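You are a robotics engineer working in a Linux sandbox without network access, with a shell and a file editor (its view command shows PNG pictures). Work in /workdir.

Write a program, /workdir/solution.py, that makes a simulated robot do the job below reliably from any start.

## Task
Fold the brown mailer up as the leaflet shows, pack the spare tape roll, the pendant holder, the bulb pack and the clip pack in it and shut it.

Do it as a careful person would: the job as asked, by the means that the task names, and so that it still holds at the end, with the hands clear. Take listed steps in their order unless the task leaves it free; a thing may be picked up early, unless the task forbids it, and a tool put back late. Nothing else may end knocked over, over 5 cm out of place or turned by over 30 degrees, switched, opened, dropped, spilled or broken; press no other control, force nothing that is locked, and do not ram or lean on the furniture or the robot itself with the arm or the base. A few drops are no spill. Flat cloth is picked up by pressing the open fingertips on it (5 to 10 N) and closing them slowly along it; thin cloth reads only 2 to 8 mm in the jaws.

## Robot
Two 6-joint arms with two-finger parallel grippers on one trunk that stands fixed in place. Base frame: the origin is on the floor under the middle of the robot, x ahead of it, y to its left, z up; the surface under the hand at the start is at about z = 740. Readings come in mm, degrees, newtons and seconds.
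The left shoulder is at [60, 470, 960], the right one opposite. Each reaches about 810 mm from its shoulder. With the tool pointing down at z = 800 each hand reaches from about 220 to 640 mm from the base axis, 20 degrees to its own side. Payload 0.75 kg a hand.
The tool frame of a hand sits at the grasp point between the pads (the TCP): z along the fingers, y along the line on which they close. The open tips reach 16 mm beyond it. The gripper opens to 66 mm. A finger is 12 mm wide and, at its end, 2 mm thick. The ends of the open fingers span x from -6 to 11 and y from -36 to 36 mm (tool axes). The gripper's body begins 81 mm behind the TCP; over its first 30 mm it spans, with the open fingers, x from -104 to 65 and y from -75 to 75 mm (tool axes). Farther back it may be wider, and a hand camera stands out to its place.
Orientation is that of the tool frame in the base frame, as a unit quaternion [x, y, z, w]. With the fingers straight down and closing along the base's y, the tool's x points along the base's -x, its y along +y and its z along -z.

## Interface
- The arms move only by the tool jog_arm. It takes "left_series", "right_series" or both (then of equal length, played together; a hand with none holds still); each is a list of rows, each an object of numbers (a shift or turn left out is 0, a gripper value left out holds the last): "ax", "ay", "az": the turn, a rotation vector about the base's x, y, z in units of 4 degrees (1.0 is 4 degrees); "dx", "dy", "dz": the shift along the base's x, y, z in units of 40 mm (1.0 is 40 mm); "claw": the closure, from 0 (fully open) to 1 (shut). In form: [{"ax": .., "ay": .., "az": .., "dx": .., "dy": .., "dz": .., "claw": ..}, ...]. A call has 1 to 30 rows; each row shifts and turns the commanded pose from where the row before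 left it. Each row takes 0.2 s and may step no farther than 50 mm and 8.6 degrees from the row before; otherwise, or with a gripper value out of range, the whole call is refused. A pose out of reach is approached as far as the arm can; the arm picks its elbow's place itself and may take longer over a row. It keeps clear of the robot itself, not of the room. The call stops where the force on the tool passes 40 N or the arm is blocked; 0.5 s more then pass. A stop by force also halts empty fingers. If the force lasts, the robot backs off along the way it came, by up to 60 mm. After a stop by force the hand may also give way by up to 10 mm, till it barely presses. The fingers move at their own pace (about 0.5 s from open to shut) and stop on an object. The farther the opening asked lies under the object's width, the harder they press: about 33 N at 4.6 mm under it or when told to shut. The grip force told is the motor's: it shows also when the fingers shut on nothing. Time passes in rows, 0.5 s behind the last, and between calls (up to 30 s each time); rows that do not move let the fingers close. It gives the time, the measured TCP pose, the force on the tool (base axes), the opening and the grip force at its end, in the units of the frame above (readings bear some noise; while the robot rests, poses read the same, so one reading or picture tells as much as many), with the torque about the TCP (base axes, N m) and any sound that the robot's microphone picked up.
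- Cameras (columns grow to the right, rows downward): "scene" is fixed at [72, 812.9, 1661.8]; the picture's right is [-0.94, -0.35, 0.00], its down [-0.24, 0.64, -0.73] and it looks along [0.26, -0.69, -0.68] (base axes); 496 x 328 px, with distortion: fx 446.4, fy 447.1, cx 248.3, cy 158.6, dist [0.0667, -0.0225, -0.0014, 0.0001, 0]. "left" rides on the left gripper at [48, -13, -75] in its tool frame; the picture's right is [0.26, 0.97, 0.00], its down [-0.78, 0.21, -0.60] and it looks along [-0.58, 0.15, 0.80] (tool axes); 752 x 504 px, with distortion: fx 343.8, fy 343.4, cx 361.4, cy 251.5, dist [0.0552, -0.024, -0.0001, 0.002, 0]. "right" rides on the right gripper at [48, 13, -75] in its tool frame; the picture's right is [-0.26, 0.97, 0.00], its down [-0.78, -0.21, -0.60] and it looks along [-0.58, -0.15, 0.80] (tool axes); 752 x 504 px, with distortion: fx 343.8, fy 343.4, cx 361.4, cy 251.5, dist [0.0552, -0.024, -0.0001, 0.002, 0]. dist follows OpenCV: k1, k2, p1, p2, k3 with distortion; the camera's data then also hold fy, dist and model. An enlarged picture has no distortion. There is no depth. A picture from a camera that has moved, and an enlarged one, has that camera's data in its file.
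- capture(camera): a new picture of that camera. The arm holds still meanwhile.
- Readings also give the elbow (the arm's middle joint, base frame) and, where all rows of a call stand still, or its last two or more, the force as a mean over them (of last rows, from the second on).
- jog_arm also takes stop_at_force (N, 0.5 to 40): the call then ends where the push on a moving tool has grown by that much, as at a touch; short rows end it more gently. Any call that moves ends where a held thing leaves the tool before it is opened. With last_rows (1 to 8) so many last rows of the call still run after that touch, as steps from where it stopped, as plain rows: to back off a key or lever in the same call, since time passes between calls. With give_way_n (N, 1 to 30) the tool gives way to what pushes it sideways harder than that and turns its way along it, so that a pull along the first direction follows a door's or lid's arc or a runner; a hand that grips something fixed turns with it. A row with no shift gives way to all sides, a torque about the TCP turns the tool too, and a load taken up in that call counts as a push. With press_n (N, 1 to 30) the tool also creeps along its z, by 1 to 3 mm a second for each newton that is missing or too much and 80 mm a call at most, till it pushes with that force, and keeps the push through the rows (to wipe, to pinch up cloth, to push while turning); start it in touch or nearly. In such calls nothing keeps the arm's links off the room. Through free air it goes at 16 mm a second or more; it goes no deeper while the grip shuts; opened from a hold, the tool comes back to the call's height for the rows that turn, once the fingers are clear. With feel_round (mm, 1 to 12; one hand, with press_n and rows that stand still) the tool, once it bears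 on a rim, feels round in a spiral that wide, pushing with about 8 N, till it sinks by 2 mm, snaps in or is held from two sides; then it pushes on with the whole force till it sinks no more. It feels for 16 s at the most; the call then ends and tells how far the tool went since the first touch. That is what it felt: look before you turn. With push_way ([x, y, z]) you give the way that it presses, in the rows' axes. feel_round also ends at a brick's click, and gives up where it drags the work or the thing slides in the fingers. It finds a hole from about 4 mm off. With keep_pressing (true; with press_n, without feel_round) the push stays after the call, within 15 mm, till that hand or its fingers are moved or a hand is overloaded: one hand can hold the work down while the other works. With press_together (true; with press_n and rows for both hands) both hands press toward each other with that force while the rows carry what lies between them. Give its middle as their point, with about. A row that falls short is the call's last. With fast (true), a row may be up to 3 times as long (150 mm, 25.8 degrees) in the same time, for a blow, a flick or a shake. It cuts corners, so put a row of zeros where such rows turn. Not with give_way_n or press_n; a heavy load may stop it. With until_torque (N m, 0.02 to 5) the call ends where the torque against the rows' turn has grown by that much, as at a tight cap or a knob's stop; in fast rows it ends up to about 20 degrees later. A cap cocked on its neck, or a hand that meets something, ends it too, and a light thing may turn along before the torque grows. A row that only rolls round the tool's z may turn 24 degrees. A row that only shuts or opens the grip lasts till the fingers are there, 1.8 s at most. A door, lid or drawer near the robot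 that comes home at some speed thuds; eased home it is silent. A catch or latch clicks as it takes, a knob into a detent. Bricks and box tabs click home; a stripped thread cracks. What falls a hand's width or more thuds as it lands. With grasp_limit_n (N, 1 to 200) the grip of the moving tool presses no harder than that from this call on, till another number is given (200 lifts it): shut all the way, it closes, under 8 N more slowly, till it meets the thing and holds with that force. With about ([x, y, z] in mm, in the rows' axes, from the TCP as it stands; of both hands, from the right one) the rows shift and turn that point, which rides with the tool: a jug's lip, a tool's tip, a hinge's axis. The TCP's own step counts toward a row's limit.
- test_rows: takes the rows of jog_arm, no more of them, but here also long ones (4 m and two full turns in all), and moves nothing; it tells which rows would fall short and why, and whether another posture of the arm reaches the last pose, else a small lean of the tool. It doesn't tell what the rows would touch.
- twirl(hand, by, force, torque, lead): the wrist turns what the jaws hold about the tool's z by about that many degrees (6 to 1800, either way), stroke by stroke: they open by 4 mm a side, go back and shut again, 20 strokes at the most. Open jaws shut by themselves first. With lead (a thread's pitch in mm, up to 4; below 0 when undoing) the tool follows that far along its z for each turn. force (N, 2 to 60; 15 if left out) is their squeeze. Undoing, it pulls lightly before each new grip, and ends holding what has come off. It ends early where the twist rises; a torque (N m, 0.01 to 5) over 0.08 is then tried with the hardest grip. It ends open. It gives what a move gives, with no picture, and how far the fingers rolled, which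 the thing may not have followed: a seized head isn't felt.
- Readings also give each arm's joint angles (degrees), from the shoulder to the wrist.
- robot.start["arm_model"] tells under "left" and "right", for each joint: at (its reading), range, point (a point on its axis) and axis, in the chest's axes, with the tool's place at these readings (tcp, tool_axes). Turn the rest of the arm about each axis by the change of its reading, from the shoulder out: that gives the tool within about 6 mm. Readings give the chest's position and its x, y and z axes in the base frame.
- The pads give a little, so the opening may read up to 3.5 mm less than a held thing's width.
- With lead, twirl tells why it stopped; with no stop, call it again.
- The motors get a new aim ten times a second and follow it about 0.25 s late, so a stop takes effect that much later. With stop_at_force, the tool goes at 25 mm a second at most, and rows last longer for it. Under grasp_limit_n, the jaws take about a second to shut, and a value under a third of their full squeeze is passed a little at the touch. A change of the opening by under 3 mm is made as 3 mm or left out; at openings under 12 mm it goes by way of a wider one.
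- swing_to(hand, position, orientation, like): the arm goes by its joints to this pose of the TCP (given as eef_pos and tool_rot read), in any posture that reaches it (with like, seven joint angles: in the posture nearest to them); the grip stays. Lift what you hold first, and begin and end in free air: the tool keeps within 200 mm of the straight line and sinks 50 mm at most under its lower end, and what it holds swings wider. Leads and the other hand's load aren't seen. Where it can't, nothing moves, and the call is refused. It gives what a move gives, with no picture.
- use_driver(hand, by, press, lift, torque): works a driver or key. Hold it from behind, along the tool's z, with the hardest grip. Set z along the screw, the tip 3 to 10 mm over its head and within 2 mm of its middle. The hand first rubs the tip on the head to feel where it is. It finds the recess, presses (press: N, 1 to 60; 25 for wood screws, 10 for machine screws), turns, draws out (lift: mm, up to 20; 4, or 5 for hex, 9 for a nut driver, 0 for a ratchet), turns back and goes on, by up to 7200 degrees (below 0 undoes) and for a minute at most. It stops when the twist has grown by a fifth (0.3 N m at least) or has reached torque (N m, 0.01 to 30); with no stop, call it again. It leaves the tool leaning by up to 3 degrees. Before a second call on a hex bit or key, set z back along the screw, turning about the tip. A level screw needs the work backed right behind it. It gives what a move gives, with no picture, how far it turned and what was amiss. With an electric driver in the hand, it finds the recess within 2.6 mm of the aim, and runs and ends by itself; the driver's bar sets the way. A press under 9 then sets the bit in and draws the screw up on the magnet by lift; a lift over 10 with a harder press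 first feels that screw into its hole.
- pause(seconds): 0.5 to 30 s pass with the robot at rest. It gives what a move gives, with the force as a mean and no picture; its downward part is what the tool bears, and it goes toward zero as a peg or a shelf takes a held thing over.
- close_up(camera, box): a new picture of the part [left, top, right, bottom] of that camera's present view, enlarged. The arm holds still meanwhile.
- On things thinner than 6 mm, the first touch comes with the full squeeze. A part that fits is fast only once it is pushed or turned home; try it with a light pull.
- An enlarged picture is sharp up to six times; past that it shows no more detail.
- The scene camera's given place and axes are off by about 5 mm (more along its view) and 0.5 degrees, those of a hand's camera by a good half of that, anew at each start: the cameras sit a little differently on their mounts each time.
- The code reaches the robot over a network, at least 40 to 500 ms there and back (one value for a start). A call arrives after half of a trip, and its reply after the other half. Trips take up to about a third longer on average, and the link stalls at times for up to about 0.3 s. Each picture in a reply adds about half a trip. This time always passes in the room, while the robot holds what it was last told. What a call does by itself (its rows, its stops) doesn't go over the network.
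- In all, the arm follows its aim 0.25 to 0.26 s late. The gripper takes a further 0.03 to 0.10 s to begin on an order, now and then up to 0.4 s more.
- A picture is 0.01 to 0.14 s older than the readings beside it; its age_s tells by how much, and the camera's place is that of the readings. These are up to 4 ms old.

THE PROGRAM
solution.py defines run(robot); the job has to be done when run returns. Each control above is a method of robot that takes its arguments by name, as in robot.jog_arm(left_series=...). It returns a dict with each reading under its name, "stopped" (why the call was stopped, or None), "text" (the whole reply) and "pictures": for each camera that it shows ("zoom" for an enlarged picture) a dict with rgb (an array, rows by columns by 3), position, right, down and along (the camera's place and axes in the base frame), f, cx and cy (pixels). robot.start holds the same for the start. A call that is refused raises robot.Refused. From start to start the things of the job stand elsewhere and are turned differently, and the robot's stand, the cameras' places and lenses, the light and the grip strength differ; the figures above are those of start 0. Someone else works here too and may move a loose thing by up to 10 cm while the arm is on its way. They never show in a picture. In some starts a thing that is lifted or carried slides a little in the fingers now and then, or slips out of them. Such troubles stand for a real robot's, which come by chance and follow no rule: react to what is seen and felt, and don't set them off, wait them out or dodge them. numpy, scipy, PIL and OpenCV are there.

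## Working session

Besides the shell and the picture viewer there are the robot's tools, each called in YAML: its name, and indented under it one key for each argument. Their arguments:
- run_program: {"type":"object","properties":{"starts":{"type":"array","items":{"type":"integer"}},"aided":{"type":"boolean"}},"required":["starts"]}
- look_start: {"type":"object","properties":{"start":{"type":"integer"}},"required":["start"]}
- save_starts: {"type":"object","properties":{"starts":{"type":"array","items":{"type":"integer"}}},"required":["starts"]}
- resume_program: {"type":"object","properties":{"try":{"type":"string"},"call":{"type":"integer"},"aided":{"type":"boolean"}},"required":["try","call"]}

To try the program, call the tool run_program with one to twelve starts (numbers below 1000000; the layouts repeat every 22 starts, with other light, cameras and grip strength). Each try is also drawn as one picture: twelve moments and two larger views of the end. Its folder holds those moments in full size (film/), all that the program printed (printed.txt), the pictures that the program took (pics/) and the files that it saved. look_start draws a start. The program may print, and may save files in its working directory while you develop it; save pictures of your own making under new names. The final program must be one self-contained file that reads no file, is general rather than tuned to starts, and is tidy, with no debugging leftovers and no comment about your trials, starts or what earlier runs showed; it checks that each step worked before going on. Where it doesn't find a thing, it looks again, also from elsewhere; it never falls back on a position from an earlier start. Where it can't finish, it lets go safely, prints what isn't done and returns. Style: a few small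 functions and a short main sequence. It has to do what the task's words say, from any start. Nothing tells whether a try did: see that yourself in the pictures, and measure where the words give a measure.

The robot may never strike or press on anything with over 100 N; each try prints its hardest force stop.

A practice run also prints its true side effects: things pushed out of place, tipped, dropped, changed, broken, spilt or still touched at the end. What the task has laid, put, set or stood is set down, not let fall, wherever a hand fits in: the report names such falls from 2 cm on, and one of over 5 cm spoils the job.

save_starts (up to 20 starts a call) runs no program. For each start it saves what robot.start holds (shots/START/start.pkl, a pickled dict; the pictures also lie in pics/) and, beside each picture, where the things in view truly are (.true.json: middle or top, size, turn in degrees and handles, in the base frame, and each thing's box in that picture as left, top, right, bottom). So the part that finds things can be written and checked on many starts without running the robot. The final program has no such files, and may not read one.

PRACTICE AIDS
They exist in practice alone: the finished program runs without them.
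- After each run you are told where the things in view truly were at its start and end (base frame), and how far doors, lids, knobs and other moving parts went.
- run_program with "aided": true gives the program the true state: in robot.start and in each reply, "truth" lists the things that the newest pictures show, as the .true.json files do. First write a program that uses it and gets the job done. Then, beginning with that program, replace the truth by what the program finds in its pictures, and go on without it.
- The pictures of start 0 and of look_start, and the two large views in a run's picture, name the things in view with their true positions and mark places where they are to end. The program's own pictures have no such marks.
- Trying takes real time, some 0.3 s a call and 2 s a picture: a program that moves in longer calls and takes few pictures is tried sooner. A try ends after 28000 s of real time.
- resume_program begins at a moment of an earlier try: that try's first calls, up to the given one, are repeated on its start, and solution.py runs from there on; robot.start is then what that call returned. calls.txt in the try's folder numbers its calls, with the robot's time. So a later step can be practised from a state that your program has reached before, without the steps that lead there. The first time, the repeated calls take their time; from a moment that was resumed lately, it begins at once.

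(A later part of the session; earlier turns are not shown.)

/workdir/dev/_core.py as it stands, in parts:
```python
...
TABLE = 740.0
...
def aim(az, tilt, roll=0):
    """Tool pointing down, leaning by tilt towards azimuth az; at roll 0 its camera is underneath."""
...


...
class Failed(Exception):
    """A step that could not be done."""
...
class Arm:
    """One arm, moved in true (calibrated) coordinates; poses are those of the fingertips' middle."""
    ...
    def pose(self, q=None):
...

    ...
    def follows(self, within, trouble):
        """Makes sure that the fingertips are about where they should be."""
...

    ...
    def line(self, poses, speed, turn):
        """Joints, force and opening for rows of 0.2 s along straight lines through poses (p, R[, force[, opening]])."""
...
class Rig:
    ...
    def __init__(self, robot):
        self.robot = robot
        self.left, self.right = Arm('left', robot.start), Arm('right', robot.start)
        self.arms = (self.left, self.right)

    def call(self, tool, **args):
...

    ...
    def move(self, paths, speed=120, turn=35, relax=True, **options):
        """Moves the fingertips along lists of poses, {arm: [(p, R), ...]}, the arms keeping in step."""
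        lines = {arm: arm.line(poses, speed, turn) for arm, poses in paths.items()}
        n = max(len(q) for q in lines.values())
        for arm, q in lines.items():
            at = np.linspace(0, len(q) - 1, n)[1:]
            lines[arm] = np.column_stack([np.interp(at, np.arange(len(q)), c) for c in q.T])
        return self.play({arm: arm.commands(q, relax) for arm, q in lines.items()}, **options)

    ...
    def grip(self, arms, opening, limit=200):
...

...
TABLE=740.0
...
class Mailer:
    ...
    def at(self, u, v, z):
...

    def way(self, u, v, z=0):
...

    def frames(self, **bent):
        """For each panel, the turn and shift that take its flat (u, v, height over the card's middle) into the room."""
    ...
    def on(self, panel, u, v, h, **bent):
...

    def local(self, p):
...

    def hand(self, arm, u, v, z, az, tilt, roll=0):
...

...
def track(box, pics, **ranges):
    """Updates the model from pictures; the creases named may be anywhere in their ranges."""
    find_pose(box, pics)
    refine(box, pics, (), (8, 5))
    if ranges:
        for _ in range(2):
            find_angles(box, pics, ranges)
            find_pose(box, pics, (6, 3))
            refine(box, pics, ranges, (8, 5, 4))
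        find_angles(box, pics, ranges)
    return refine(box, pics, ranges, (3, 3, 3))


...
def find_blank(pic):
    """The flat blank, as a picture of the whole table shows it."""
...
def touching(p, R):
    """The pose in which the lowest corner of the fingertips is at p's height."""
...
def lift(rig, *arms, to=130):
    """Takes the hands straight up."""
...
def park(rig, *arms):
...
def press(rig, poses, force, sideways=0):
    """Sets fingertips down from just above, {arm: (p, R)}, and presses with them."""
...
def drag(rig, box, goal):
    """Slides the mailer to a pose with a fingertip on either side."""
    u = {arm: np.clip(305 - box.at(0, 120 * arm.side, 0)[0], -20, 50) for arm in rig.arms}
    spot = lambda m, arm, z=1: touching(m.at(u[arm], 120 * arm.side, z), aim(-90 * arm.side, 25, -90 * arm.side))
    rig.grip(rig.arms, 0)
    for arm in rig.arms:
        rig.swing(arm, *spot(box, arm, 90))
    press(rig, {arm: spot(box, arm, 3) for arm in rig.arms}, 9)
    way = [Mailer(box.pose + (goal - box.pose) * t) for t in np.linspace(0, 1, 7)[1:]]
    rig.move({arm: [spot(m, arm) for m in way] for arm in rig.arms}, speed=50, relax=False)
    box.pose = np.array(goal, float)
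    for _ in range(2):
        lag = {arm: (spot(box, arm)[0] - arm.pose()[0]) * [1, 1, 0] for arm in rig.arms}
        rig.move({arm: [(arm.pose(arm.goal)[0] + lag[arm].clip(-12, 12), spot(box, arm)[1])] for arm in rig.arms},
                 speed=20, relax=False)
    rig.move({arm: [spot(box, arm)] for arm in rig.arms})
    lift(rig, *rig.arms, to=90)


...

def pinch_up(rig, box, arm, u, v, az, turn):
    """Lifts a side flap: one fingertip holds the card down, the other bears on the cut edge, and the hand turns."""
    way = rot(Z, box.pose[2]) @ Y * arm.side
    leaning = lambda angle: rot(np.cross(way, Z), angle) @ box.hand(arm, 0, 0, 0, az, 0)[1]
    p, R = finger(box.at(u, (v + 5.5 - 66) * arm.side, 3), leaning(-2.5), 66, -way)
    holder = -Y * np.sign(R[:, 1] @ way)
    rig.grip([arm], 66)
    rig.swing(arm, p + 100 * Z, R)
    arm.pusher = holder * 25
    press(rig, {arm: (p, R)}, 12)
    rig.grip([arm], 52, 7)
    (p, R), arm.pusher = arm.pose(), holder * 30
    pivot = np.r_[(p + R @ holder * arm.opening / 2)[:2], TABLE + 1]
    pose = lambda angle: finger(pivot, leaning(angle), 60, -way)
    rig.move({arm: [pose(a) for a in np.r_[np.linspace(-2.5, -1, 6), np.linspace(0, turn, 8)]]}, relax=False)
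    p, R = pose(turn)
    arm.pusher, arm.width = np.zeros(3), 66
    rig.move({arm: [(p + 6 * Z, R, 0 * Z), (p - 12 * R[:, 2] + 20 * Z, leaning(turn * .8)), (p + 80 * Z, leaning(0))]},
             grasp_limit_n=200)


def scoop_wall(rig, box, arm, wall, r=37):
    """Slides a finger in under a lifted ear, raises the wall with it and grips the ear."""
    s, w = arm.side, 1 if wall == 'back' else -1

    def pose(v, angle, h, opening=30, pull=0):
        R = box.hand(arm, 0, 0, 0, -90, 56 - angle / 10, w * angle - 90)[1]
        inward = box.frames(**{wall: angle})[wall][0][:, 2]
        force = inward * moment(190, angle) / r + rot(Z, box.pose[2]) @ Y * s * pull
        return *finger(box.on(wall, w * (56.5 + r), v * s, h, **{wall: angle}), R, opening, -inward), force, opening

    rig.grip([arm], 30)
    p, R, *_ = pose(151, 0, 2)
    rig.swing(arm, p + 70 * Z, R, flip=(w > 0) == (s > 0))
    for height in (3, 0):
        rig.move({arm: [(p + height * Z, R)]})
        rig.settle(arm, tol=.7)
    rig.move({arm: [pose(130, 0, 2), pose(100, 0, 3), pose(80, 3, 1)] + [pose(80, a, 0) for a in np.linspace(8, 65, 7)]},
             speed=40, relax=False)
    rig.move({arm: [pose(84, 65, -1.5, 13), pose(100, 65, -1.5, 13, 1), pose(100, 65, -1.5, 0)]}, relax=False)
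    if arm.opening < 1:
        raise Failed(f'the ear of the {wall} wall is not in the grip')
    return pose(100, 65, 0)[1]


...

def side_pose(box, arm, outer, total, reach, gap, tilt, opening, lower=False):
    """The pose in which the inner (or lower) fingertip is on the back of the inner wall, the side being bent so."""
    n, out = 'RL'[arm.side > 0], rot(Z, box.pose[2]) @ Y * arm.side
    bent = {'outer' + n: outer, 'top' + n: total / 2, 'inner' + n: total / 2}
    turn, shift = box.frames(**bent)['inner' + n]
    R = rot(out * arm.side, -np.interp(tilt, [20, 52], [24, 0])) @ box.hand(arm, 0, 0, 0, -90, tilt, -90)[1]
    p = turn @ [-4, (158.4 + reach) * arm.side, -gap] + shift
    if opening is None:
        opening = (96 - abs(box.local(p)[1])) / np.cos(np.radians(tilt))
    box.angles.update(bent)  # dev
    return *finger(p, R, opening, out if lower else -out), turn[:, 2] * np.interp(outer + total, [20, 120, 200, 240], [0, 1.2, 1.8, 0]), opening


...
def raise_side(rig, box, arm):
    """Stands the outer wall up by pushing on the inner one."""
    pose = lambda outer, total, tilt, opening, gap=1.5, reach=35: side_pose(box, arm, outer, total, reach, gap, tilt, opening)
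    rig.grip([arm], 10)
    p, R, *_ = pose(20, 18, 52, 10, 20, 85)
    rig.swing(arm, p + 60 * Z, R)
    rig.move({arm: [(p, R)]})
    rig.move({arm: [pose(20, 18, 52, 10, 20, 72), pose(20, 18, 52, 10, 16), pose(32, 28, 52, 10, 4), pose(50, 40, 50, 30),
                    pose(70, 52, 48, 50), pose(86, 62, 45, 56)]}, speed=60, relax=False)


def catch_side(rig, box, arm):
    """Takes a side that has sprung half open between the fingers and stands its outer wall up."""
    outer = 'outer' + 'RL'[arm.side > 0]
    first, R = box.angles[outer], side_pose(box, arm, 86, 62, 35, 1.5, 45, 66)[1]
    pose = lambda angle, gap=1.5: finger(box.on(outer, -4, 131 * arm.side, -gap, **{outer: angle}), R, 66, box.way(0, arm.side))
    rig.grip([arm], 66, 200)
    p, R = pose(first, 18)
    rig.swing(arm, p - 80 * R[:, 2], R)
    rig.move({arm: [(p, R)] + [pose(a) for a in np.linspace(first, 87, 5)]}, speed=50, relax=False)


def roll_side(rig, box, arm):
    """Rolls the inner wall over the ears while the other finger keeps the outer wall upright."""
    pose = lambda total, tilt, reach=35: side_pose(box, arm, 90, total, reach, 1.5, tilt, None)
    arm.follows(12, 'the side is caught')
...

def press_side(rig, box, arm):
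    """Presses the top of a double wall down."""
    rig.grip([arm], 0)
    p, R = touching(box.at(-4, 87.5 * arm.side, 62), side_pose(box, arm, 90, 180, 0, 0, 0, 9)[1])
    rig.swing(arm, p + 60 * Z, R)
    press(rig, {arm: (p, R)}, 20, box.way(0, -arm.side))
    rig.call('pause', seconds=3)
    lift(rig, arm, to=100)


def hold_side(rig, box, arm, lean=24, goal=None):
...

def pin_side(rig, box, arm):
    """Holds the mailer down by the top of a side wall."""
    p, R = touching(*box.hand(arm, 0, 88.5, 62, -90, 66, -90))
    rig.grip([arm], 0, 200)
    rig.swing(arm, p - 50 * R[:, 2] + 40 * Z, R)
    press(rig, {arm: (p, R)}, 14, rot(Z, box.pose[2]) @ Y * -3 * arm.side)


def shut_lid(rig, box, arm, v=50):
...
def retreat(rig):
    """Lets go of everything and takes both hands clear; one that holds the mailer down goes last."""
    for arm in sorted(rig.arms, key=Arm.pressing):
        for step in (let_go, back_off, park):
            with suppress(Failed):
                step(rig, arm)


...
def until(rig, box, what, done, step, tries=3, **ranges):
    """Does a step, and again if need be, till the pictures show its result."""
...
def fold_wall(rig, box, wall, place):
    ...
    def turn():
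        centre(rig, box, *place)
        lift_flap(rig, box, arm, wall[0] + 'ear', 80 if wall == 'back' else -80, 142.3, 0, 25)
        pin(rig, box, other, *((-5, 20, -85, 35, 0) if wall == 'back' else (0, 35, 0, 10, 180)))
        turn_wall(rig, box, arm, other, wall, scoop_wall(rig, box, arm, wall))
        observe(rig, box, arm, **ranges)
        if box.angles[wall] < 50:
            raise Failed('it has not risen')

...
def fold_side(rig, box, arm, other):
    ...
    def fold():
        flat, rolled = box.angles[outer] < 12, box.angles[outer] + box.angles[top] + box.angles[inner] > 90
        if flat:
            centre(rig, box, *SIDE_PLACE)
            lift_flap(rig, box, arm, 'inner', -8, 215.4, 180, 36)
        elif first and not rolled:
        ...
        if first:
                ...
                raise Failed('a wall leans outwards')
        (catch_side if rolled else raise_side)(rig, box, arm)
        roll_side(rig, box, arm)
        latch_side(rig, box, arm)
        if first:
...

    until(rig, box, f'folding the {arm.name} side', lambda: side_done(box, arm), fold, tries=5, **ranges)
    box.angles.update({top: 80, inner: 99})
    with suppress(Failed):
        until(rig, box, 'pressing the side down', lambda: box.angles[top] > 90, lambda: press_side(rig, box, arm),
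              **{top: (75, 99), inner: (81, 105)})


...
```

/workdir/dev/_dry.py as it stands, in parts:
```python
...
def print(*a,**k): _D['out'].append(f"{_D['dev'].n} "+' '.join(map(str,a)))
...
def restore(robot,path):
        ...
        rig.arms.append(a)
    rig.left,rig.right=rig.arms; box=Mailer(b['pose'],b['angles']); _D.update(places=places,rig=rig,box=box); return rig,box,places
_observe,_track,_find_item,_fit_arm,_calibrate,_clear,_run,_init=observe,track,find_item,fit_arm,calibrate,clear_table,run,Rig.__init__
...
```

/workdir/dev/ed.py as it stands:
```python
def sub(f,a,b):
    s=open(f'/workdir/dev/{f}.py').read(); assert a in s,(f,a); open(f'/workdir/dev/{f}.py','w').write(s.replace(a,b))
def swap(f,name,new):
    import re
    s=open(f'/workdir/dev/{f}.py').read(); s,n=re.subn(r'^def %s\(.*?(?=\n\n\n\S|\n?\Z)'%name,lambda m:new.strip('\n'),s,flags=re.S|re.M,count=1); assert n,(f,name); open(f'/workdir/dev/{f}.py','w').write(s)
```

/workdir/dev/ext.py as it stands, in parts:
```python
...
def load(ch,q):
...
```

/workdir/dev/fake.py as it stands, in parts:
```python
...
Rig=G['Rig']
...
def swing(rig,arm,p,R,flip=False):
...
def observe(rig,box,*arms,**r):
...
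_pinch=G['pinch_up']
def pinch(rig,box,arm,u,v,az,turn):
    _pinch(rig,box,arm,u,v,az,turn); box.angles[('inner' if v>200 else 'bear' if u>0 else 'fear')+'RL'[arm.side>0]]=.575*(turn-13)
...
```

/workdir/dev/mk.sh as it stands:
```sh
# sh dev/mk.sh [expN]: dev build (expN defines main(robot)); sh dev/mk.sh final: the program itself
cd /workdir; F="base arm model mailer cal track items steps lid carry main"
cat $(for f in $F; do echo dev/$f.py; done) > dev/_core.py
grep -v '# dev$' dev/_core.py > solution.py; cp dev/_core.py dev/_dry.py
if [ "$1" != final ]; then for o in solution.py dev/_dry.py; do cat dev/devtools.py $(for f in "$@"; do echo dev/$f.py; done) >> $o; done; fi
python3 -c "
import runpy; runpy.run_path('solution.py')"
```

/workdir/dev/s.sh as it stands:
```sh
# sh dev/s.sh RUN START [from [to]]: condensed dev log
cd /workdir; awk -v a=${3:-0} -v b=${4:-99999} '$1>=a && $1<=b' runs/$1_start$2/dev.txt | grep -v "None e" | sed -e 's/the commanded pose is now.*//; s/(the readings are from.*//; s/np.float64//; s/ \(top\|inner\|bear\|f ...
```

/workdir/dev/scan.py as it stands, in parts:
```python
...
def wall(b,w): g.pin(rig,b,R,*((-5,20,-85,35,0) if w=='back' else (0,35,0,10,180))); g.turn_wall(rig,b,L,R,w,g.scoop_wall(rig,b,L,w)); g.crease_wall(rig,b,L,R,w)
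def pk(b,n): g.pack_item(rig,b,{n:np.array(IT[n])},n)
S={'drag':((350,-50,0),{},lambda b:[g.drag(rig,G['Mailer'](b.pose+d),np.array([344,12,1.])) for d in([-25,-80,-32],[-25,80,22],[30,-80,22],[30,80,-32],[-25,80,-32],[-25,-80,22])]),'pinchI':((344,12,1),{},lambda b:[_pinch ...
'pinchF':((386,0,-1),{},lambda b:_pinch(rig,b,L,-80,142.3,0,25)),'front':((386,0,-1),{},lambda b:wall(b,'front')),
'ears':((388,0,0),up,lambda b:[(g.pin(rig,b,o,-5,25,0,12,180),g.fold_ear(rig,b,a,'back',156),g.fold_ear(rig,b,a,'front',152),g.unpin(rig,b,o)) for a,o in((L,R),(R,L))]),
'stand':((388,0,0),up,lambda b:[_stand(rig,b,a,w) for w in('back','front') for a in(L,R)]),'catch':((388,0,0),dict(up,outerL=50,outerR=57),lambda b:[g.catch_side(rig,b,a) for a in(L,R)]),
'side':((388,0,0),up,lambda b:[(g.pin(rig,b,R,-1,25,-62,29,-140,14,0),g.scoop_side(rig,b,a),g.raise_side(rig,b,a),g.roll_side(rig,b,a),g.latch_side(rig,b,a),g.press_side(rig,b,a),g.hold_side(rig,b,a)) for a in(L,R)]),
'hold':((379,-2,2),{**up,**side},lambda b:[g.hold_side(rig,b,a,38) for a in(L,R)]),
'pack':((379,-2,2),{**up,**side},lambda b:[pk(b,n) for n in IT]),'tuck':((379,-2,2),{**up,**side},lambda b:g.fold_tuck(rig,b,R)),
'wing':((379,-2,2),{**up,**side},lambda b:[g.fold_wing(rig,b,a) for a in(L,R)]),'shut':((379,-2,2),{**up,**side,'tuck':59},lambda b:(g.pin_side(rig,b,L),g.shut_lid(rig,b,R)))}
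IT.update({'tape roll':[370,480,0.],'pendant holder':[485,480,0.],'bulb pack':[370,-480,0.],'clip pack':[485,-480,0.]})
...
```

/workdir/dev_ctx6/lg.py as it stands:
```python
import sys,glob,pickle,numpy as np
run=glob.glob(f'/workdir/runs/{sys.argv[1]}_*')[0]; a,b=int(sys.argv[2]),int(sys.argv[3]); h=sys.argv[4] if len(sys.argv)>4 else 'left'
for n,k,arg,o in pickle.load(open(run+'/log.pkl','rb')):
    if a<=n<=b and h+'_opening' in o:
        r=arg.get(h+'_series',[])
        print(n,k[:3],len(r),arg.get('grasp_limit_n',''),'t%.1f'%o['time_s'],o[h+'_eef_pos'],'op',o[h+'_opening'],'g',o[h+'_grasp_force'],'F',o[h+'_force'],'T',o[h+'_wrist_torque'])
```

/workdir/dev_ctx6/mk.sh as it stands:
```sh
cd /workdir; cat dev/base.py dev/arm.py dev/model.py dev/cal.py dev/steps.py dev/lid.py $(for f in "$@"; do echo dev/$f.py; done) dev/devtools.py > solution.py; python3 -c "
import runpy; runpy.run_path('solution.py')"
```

View /workdir/v/a.png

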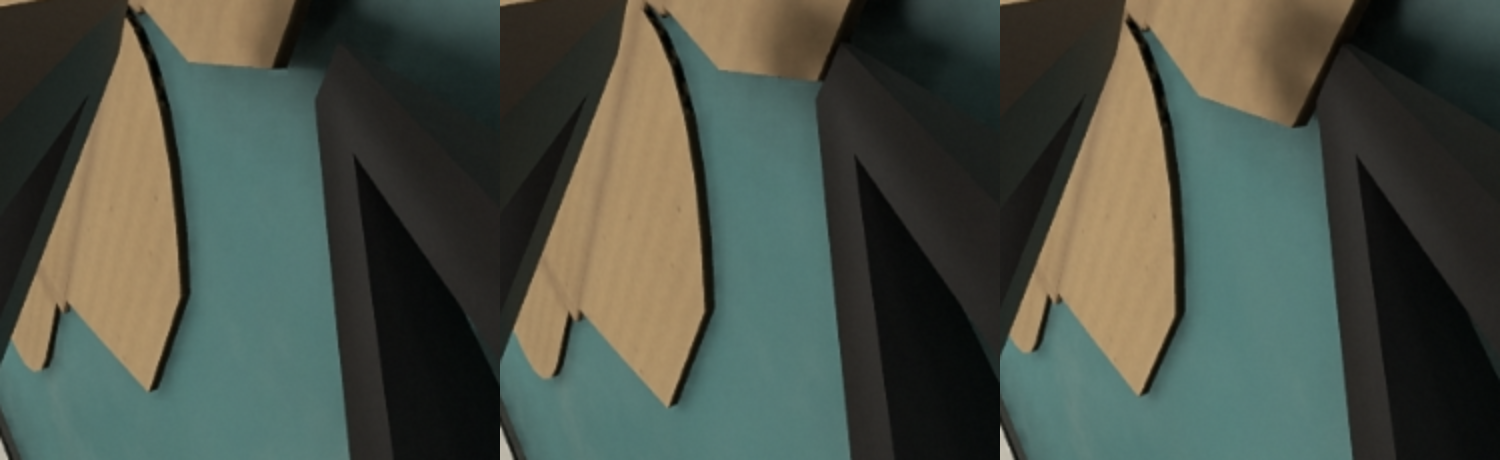

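```bash
cd /workdir; for s in 14 6 11 19; do echo "== $s"; sh dev/s.sh 067 $s | grep -v " item " | sed 's/e \[[^]]*\]//' | grep -E ": |Not|FAULT|stopped|shut" | cut -c1-140; awk '{print $2}' runs/067_start$s/dev.txt | grep -v -E 'item|heard' | uniq -c | awk '{printf "%s%s ",$2,($1>1?"x"$1:"")}'; echo; done; python3 - <<'E'
import pickle,glob
for run in sorted(glob.glob('/workdir/runs/06[67]_start*')):
    out=[]
    for n,k,a,o in pickle.load(open(run+'/log.pkl','rb')):
        w=' '.join(o['where'])
        if 'press_side' in w and 'lift' in w:
            h='left' if 'left_series' in a else 'right'; out+=[h[0]+str(round(t['now'])) for t in o['truth'] if t['name'].endswith(h+' wall top')]
    print(run[16:],*out,end=' | ')
E
```

```text
== 14
429 sliding the mailer into place: the right hand is held up
447 sliding the mailer into place: the right hand is held up
465 sliding the mailer into place: the right hand is held up
483 sliding the mailer into place: the right hand is held up
501 sliding the mailer into place: the right hand is held up
519 sliding the mailer into place: the right hand is held up
537 sliding the mailer into place: the right hand is held up
555 sliding the mailer into place: the right hand is held up
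569 folding the right ears: sliding the mailer into place
587 sliding the mailer into place: the right hand is held up
605 sliding the mailer into place: the right hand is held up
623 sliding the mailer into place: the right hand is held up
641 sliding the mailer into place: the right hand is held up
659 sliding the mailer into place: the right hand is held up
677 sliding the mailer into place: the right hand is held up
695 sliding the mailer into place: the right hand is held up
713 sliding the mailer into place: the right hand is held up
727 folding the right ears: sliding the mailer into place
1277 shut 2 792 [380 -2 2]  lid=93 tuck=84(88)
1277 The mailer is folded, packed and shut.
cwd calx2 find_mailer fold_tray centre lift_flapx3 turn fold_wall centre lift_flap turn fold_wall fold_ears sliding centre sliding centre sliding centre sliding centre sliding centre sliding centre sliding centre sliding centre folding fold_ears sliding centre sliding centre sliding centre sliding centre sliding centre sliding centre sliding centre sliding centre folding fold_ears centre fold_ears square_walls fold fold_sidex2 centre fold fold_sidex2 centre packx4 creasex2 centre crease shut The 
== 6
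990 shut 2 53 [399 187 -25]  back=95(91) lid=-7(91) tuck=30(88) topL=103(74) innerL=79(105) wingR=102(89)
999 shut 2 39 [423 206 -9]  lid=-16(91) tuck=30(89) topL=103(74) innerL=78(105) wingR=102(89)
1008 shut 2 0 [189 383 -11]  lid=34(91) tuck=30(89) topL=103(74) innerL=78(105) wingR=102(89)
1008 Not done: the mailer cannot be made out.
cwd calx3 find_mailer fold_tray centrex2 lift_flapx3 turn fold_wall centre lift_flap turn fold_wall fold_ears centre fold_ears square_walls fold fold_sidex2 centre fold fold_sidex2 centre packx4 creasex3 shutx3 Not 
== 11
984 shut 2 58 [369 195 -36]  lid=-9(91) tuck=25(88)
993 shut 2 61 [366 216 -30]  lid=-12(91) tuck=29(88)
1002 shut 2 44 [412 226 -9]  lid=-13(91) tuck=32(89)
1002 Not done: the mailer cannot be made out.
cwd calx2 find_mailer fold_tray centrex2 lift_flapx3 turn fold_wall centre lift_flap turn fold_wall fold_earsx2 square_walls fold fold_sidex4 fold fold_sidex4 centre packx4 creasex3 shutx3 Not 
== 19
586 FAULT scoop
586 folding the left side: injected
1044 shut 2 800 [380 -4 3]  lid=93 tuck=85(88)
1044 The mailer is folded, packed and shut.
cwd calx4 find_mailer fold_tray centre lift_flapx3 turn fold_wall centre lift_flap turn fold_wall fold_ears centre fold_ears square_walls FAULT folding fold_side square_walls fold_sidex2 fold fold_sidex4 centre packx4 creasex3 shut The 
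6_start1 l94 r93 | 6_start11 l95 l95 l95 r93 r93 r93 | 6_start12 l95 r93 | 6_start14 l95 r94 | 6_start15 | 6_start16 l95 l95 l95 r94 r95 r95 | 6_start6 | 6_start7 l94 r93 | 7_start11 l93 l94 l95 r93 r93 r93 | 7_start12 l95 l94 l94 r93 r95 | 7_start14 l94 r95 | 7_start17 | 7_start18 l95 l95 l94 | 7_start19 l94 r93 r94 r94 | 7_start20 | 7_start6 l94 r95 | 
```

```bash
cd /workdir; sh dev/s.sh 067 14 330 450 | grep -v " item " | sed 's/e \[[^]]*\]//'; sh dev/s.sh 067 14 690 800 | grep -v " item " | sed 's/e \[[^]]*\]//';  python3 dev/lg.py 067 14 421 429 r back front bearR fearR lid wingR | cut -c1-150;  python3 dev/lg.py 067 14 421 429 l back front bearL fearL lid wingL | cut -c1-150
```

```text
340 turn 1 291 [376 6 -4]  front=73 fearL=-9 fearR=-2
372 fold_wall 2 740 [383 5 -6]  front=96 fearL=-43 fearR=-43
425 fold_ears 2 711 [386 0 -10]  front=82 back=82 bearL=85? fearL=89
429 sliding the mailer into place: the right hand is held up
443 centre 2 719 [386 0 -10] 
447 sliding the mailer into place: the right hand is held up
691 centre 2 699 [381 12 -10] 
695 sliding the mailer into place: the right hand is held up
709 centre 2 739 [380 13 -10] 
713 sliding the mailer into place: the right hand is held up
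727 centre 2 729 [380 14 -10] 
727 folding the right ears: sliding the mailer into place
741 fold_ears 2 724 [380 14 -10]  front=82 back=81 bearR=-40 fearR=-42
763 centre 2 801 [386 3 -1] 
421 watch:814 jog 1 [341,-186,101] lag [3,1,-1] op 65.9 F [1,1,-1] M[387,-4]-11t0 back=83 front=82 bearR=-45 fearR=-44 lid=-0 wingR=0 
422 watch:815 swi 0 [320,-169,251] lag [-18,17,149] op 65.9 F [1,1,-4] M[387,-4]-11t0 bearR=-45 fearR=-44 lid=-0 wingR=0 
425 park:793 swi 0 [331,-429,261] lag [11,-259,11] op 65.9 F [6,1,0] M[387,-4]-11t0 bearR=-45 fearR=-44 wingR=0 
426 drag:830 jog 1 [329,-432,261] lag [-1,-2,1] op 0.0 F [5,2,1] M[387,-4]-11t0 bearR=-45 fearR=-44 wingR=0 
428 drag:832 swi 0 [346,-115,91] lag [16,315,-169] op 0.0 F [-3,-4,2] M[387,-4]-11t0 fearR=-44 wingR=0 
429 press:821 jog 6 [358,-110,26] lag [13,5,15] op 0.0 F [1,-3,11] M[387,-4]-11t0 bearR=-45 fearR=-44 
424 park:793 swi 0 [330,430,261] lag [10,260,11] op 65.9 F [5,-1,0] M[387,-4]-11t0 back=83 front=82 lid=-0 
426 drag:830 jog 1 [329,431,261] lag [-1,1,1] op 0.0 F [3,-2,-1] M[387,-4]-11t0 fearL=90 wingL=1 
427 drag:832 swi 0 [388,121,92] lag [58,-309,-168] op 0.0 F [-6,4,1] M[387,-4]-11t0 back=83 front=82 bearL=86 fearL=90 lid=-0 wingL=1 
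429 press:821 jog 6 [387,120,13] lag [0,-1,3] op 0.0 F [-1,0,0] M[387,-4]-11t0 bearL=86 fearL=90 
```

```bash
cd /workdir; cat > dev/exp35.py <<'E'
def main(robot):
    rig=Rig(robot); box=find_blank(None); box.pose=np.array([386,0,-10.]); box.angles.update(back=83,front=82,bearR=-45,fearR=-44,bearL=86,fearL=90,innerR=9,innerL=12)
    park(rig,*rig.arms); drag(rig,box,box.pose.copy()); print(rig.right.q)
E
sh dev/mk.sh exp35; python3 dev/fake.py; python3 - <<'E'
import pickle,numpy as np
L=pickle.load(open('/workdir/runs/067_start14/log.pkl','rb'))
for n,k,a,o in L:
    if n in(428,429,430,431,432,433,447,713,745,746,747,748): print(n,k,o['where'][-2:],o['right_joint angles'],o['right_eef_pos'],o['right_force'],o['right_wrist_torque'],o['right_elbow'],o.get('stopped'))
E
ls runs/067_start14/film
```

```text
[ 42.5  20.8 109.5  31.6  36.6  19. ]
dry ok, rows 23
  drag:835 rdummy-wingR0
  drag:844 rdummy-wingR0
428 swing_to ['swing:231', 'command:239'] [41.8, 20.0, 0.0, 110.3, 33.6, 35.7, 18.1] [351.6, -123.3, 848.9] [-3.0, -4.5, 1.7] [-0.11, 0.16, 0.14] [178.1, -364.1, 1221.9] None
429 jog_arm ['press:821', 'move:288'] [41.4, 29.5, 0.0, 111.0, 45.6, 25.3, 4.2] [363.8, -120.6, 782.7] [0.8, -2.8, 10.9] [0.04, -0.92, -0.36] [210.0, -337.7, 1192.0] None
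430 swing_to ['resume:253', 'command:239'] [41.4, 29.5, 0.0, 111.0, 45.8, 25.3, 3.9] [363.6, -120.5, 782.8] [3.5, -1.3, 10.3] [0.04, -0.78, -0.2] [210.0, -337.7, 1192.0] None
431 jog_arm ['back_off:809', 'move:288'] [41.4, 29.5, 0.0, 111.0, 45.8, 25.3, 3.8] [363.5, -120.7, 782.7] [2.0, -1.6, 9.9] [-0.04, -0.74, -0.21] [210.0, -337.7, 1192.0] None
432 swing_to ['swing:231', 'command:239'] [41.4, 29.5, 0.0, 111.1, 45.8, 25.3, 3.7] [363.4, -120.7, 782.6] [1.7, -2.0, 10.6] [-0.06, -0.81, -0.2] [210.0, -337.7, 1192.0] None
433 swing_to ['resume:253', 'command:239'] [41.4, 29.5, 0.0, 111.1, 45.8, 25.3, 3.6] [363.4, -120.8, 782.7] [-0.1, 0.1, -0.5] [-0.01, 0.09, 0.02] [210.0, -337.7, 1192.0] None
447 jog_arm ['press:821', 'move:288'] [41.0, 29.4, 0.0, 111.3, 46.2, 25.5, 2.6] [364.6, -122.9, 783.1] [4.2, -1.5, 10.0] [0.0, -0.66, -0.09] [210.0, -338.9, 1191.9] None
713 jog_arm ['press:821', 'move:288'] [43.1, 30.1, 0.0, 110.0, 44.8, 24.7, 6.3] [359.9, -108.9, 782.7] [3.8, -2.6, 10.5] [0.06, -0.67, -0.25] [206.9, -331.9, 1189.9] None
745 jog_arm ['press:821', 'move:288'] [43.6, 31.7, 0.0, 110.1, 45.1, 25.7, 6.6] [349.2, -110.6, 769.3] [0.6, 0.6, 0.8] [-0.02, 0.15, 0.13] [211.0, -327.1, 1183.9] None
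746 jog_arm ['press:822', 'settle:306'] [43.7, 31.7, 0.0, 110.3, 45.2, 25.2, 6.4] [348.6, -110.9, 768.5] [0.3, 0.2, -1.0] [0.02, -0.02, -0.01] [209.9, -326.0, 1183.9] None
747 jog_arm ['press:822', 'settle:306'] [43.9, 31.6, 0.0, 110.4, 44.9, 25.4, 7.0] [346.9, -110.2, 767.9] [1.3, 0.4, 0.1] [-0.03, 0.11, 0.11] [209.9, -326.0, 1183.9] None
748 jog_arm ['press:822', 'settle:306'] [43.9, 31.6, 0.0, 110.7, 45.3, 25.4, 6.3] [345.2, -111.1, 767.3] [-0.9, -0.7, -1.1] [0.02, -0.05, -0.03] [209.9, -326.0, 1183.9] None
00_0s.png
01_70s.png
02_120s.png
03_241s.png
04_382s.png
05_651s.png
06_804s.png
07_1099s.png
08_1355s.png
09_1849s.png
10_2158s.png
11_2451s.png
```

```bash
cd /workdir; python3 - <<'E'
import sys; sys.path.insert(0,'dev')
from ed import *
swap('lid','pin_side','''
def pin_side(rig, box, arm):
    """Holds the mailer down by the top of a side wall, with the blunt corners of both fingertips."""
    p, R = touching(*box.hand(arm, 0, 89.5, 62, -90, 62))
    rig.grip([arm], 56, 200)
    rig.swing(arm, p - 50 * R[:, 2] + 40 * Z, R)
    press(rig, {arm: (p, R)}, 9, box.way(0, -1.5 * arm.side))
''')
sub('steps',"[pose(130, 0, 2), pose(100, 0, 3), pose(80, 3, 1)]","[pose(138, 0, 2), pose(124, 0, 6), pose(100, 0, 3), pose(80, 3, 1)]")
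swap('main','lift_flap','''
def lift_flap(rig, box, arm, flap):
    """Leaves the edge of an ear or an inner wall standing off the table, so that a finger can get under it."""
    u, v, az, height = {'bear': (80, 142.3, 0, 11), 'fear': (-80, 142.3, 0, 11), 'inner': (-8, 215.4, 180, 5.5)}[flap]
    flap += 'RL'[arm.side > 0]
    until(rig, box, 'lifting a flap', lambda: box.on(flap, u, v * arm.side, 0)[2] > TABLE + height,
          lambda: pinch_up(rig, box, arm, u, v, az), tries=4, **{flap: (0, 36)})
''')
sub('main',"lift_flap(rig, box, arm, wall[0] + 'ear', 80 if wall == 'back' else -80, 142.3, 0, 25)","lift_flap(rig, box, arm, wall[0] + 'ear')")
sub('main',"lift_flap(rig, box, arm, 'inner', -8, 215.4, 180, 36)","lift_flap(rig, box, arm, 'inner')")
sub('steps',"def pinch_up(rig, box, arm, u, v, az, turn):","def pinch_up(rig, box, arm, u, v, az, turn=36):")
sub('fake',"def pinch(rig,box,arm,u,v,az,turn):","def pinch(rig,box,arm,u,v,az,turn=36):")
sub('scan',"142.3,0,25)","142.3,0,36)")
sub('main',"""    box.angles.update({top: 80, inner: 99})
    with suppress(Failed):
        until(rig, box, 'pressing the side down', lambda: box.angles[top] > 90, lambda: press_side(rig, box, arm),
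              **{top: (75, 99), inner: (81, 105)})
""","""    press_side(rig, box, arm)
    observe(rig, box)
""")
sub('steps',"""    rig.call('pause', seconds=3)
    lift(rig, arm, to=100)
""","""    rig.call('pause', seconds=3)
    lift(rig, arm, to=100)
    box.angles.update({panel + 'RL'[arm.side > 0]: 90 for panel in ('outer', 'top', 'inner')})
""")
# drag
sub('steps',"    spot = lambda m, arm, z=1: touching(m.at(u[arm], 120 * arm.side, z), aim(-90 * arm.side, 25, -90 * arm.side))",
"    spot = lambda m, arm, z=1: touching(m.at(u[arm], 120 * arm.side, z),\n                                        aim(np.clip(m.pose[2], -12, 12) - 90 * arm.side, 27, -90 * arm.side))")
sub('steps',"""    for _ in range(2):
        lag = {arm: (spot(box, arm)[0] - arm.pose()[0]) * [1, 1, 0] for arm in rig.arms}
""","""    for _ in range(6):
        lag = {arm: (spot(box, arm)[0] - arm.pose()[0]) * [1, 1, 0] for arm in rig.arms}
        if max(map(np.linalg.norm, lag.values())) < 3:
            break
""")
# sides
sub('steps',"""    if opening is None:
        opening = (96 - abs(box.local(p)[1])) / np.cos(np.radians(tilt))
""","""    if opening is None:
        turned, hinge = box.frames(**bent)['outer' + n][0][:, 2], box.at(0, 93.4 * arm.side, 1.5)
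        opening = min((2.6 + turned @ (p - hinge)) / np.cos(np.radians(outer + tilt - 90)), 66)
""")
swap('steps','catch_side','''
def catch_side(rig, box, arm):
    """Takes a side that has sprung half open between the fingers and stands its outer wall up."""
    outer, top, inner = (box.angles[panel + 'RL'[arm.side > 0]] for panel in ('outer', 'top', 'inner'))
    first, last = np.array([outer, top + inner, 52]), np.array([90, min(top + inner + 20, 130), 0])
    last[2] = np.interp(last[1], *ROLLING)
    poses = [side_pose(box, arm, outer, total, 35, 1.5, tilt, None) for outer, total, tilt in np.linspace(first, last, 6)]
    p, R, _, opening = poses[0]
    rig.grip([arm], min(opening + 16, 66), 200)
    rig.swing(arm, p - 75 * R[:, 2], R)
    rig.move({arm: [(p - 3 * R[:, 2], R)]})
    rig.move({arm: poses}, speed=40, relax=False)
    return last[1]
''')
sub('steps',"pose(70, 52, 48, 50), pose(86, 62, 45, 56)]}, speed=60, relax=False)\n","pose(70, 52, 48, 50), pose(86, 62, 45, 56)]}, speed=60, relax=False)\n    return 62\n")
swap('steps','roll_side','''
def roll_side(rig, box, arm, rolled):
    """Rolls the inner wall on over the ears while the other finger keeps the outer wall upright."""
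    pose = lambda total, reach=35: side_pose(box, arm, 90, total, reach, 1.5, np.interp(total, *ROLLING), None)
    arm.follows(14, 'the side is caught')
    rig.move({arm: [pose(total) for total in range(75, 136, 15) if total > rolled]}, speed=40, relax=False)
    arm.follows(14, 'the side is caught')
    p, R, *_ = pose(160, 43)
    rig.move({arm: [pose(148, 38), (p, R, -3 * Z, 26), (p, R), (p, R)]}, speed=40, relax=False)
''')
sub('steps',"def side_pose(","ROLLING = (62, 75, 90, 105, 120, 135, 148, 160), (45, 36, 28, 20, 14, 9, 4, 0)   # how the hand leans as a side rolls\n\n\ndef side_pose(")
sub('main',"""        (catch_side if rolled else raise_side)(rig, box, arm)
        roll_side(rig, box, arm)
""","""        roll_side(rig, box, arm, (catch_side if rolled else raise_side)(rig, box, arm))
""")
sub('scan',"g.raise_side(rig,b,a),g.roll_side(rig,b,a)","g.roll_side(rig,b,a,g.raise_side(rig,b,a))")
sub('scan',"outerL=50,outerR=57","outerL=50,outerR=57,topL=58,innerL=33,topR=30,innerR=80")
# retreat: the working hand first
sub('main','''"""Lets go of everything and takes both hands clear; one that holds the mailer down goes last."""
    for arm in sorted(rig.arms, key=Arm.pressing):''','''"""Lets go of everything and takes both hands clear; one that holds the mailer for the other goes last."""
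    for arm in sorted(rig.arms, key=lambda arm: not arm.working):''') if 0 else None
sub('main','one that holds the mailer down goes last."""\n    for arm in sorted(rig.arms, key=Arm.pressing):','one that holds the mailer for the other goes last."""\n    for arm in sorted(rig.arms, key=lambda arm: arm not in rig.working):')
sub('arm',"        self.arms = (self.left, self.right)\n","        self.arms = self.working = (self.left, self.right)\n")
sub('arm',"        lines = {arm: arm.line(poses, speed, turn) for arm, poses in paths.items()}\n","        self.working = tuple(paths)\n        lines = {arm: arm.line(poses, speed, turn) for arm, poses in paths.items()}\n")
sub('devtools',"rig.left,rig.right=rig.arms;","rig.left,rig.right=rig.working=rig.arms;")
E
grep -n "pressing" dev/*.py | grep -v "^dev/_" | cut -c1-120
cat > dev/exp33.py <<'E'
_FAULT={}
def _once(key):
    if key in _FAULT: return False
    _FAULT[key]=1; print('FAULT',key); return True
_START=int(re.search(r'start(\d+)',os.getcwd())[1]) if re.search(r'start(\d+)',os.getcwd()) else 18
_latch=latch_side
def latch_side(rig,box,arm):
    if _START in ((12,) if arm.side>0 else (18,)) and _once('latch'):
        box.angles.update({k+'RL'[arm.side>0]:a for k,a in (('outer',50),('top',58),('inner',33))}); raise Failed('injected')
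    _latch(rig,box,arm)
E
sh dev/mk.sh exp33; python3 dev/fake.py | grep -v -E "latch_side|pack_item|fold_wing|hold_side"; python3 dev/scan.py drag pinchB pinchF catch shut; sh dev/mk.sh exp35; python3 dev/fake.py;  sh dev/mk.sh exp33
```

```text
dev/arm.py:40:    def pressing(self):
dev/steps.py:31:    if arm.pressing():
dev/steps.py:217:    """Sets a wall upright by pressing its folded ear down on the base."""
lifting a flap: the left hand cannot reach [422. 126. 759.]
lifting a flap: the left hand cannot reach [422. 126. 759.]
lifting a flap: the left hand cannot reach [422. 126. 759.]
lifting a flap: the left hand cannot reach [422. 126. 759.]
folding the back wall: lifting a flap
lifting a flap: the left hand cannot reach [422. 126. 759.]
lifting a flap: the left hand cannot reach [422. 126. 759.]
lifting a flap: the left hand cannot reach [422. 126. 759.]
lifting a flap: the left hand cannot reach [422. 126. 759.]
folding the back wall: lifting a flap
lifting a flap: the left hand cannot reach [422. 126. 759.]
lifting a flap: the left hand cannot reach [422. 126. 759.]
lifting a flap: the left hand cannot reach [422. 126. 759.]
lifting a flap: the left hand cannot reach [422. 126. 759.]
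folding the back wall: lifting a flap
lifting a flap: the left hand cannot reach [422. 126. 759.]
lifting a flap: the left hand cannot reach [422. 126. 759.]
lifting a flap: the left hand cannot reach [422. 126. 759.]
lifting a flap: the left hand cannot reach [422. 126. 759.]
folding the back wall: lifting a flap
Not done: folding the back wall.
dry ok, rows 531
        (0, 0, 0)        (-8, -12, -4)    (-8, 12, 4)      (8, -12, -4)     (8, 12, 4)       (8, -12, 4)      (8, 12, -4)      (-8, -12, 4)     (-8, 12, -4)    
drag    p34 j1:20 w520   p23 j1:17 w531   p36 j1:23 w498   p33 j1:15 w542   p37 j1:21 w508   p37 j1:18 w527   p33 j1:19 w524   p36 j1:20 w517   p23 j1:21 w513  
pinchB  Xl422 126 759]   Xl422 110 756]   p99 j1:6 w579    Xl438 110 756]   p99 j1:2 w589    Xl422 121 756]   Xl438 133 759]   Xl406 120 759]   p99 j1:3 w587   
pinchF  p56 j1:14 w543   p51 j1:14 w545   p40 j1:16 w534   p67 j1:12 w553   p56 j1:15 w542   p56 j1:10 w563   p67 j1:17 w531   p40 j1:12 w556   p51 j1:18 w524  
catch   p96 j1:35 w430   p84 j1:36 w419   p84 j1:34 w435   p99 j1:35 w429   p99 j1:32 w444   p99 j1:34 w427   p99 j1:35 w445   p84 j1:35 w418   p84 j1:36 w436  
shut    p18 j5:27 w568   p13 j1:30 w547   p13 j5:20 w578   p28 j1:28 w558   p25 j1:21 w589   p25 j5:25 w573   p28 j1:24 w574   p13 j5:22 w562   p13 j1:26 w563  
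[ 43.6  18.8 113.6  33.3  29.5  26.9]
dry ok, rows 21
```

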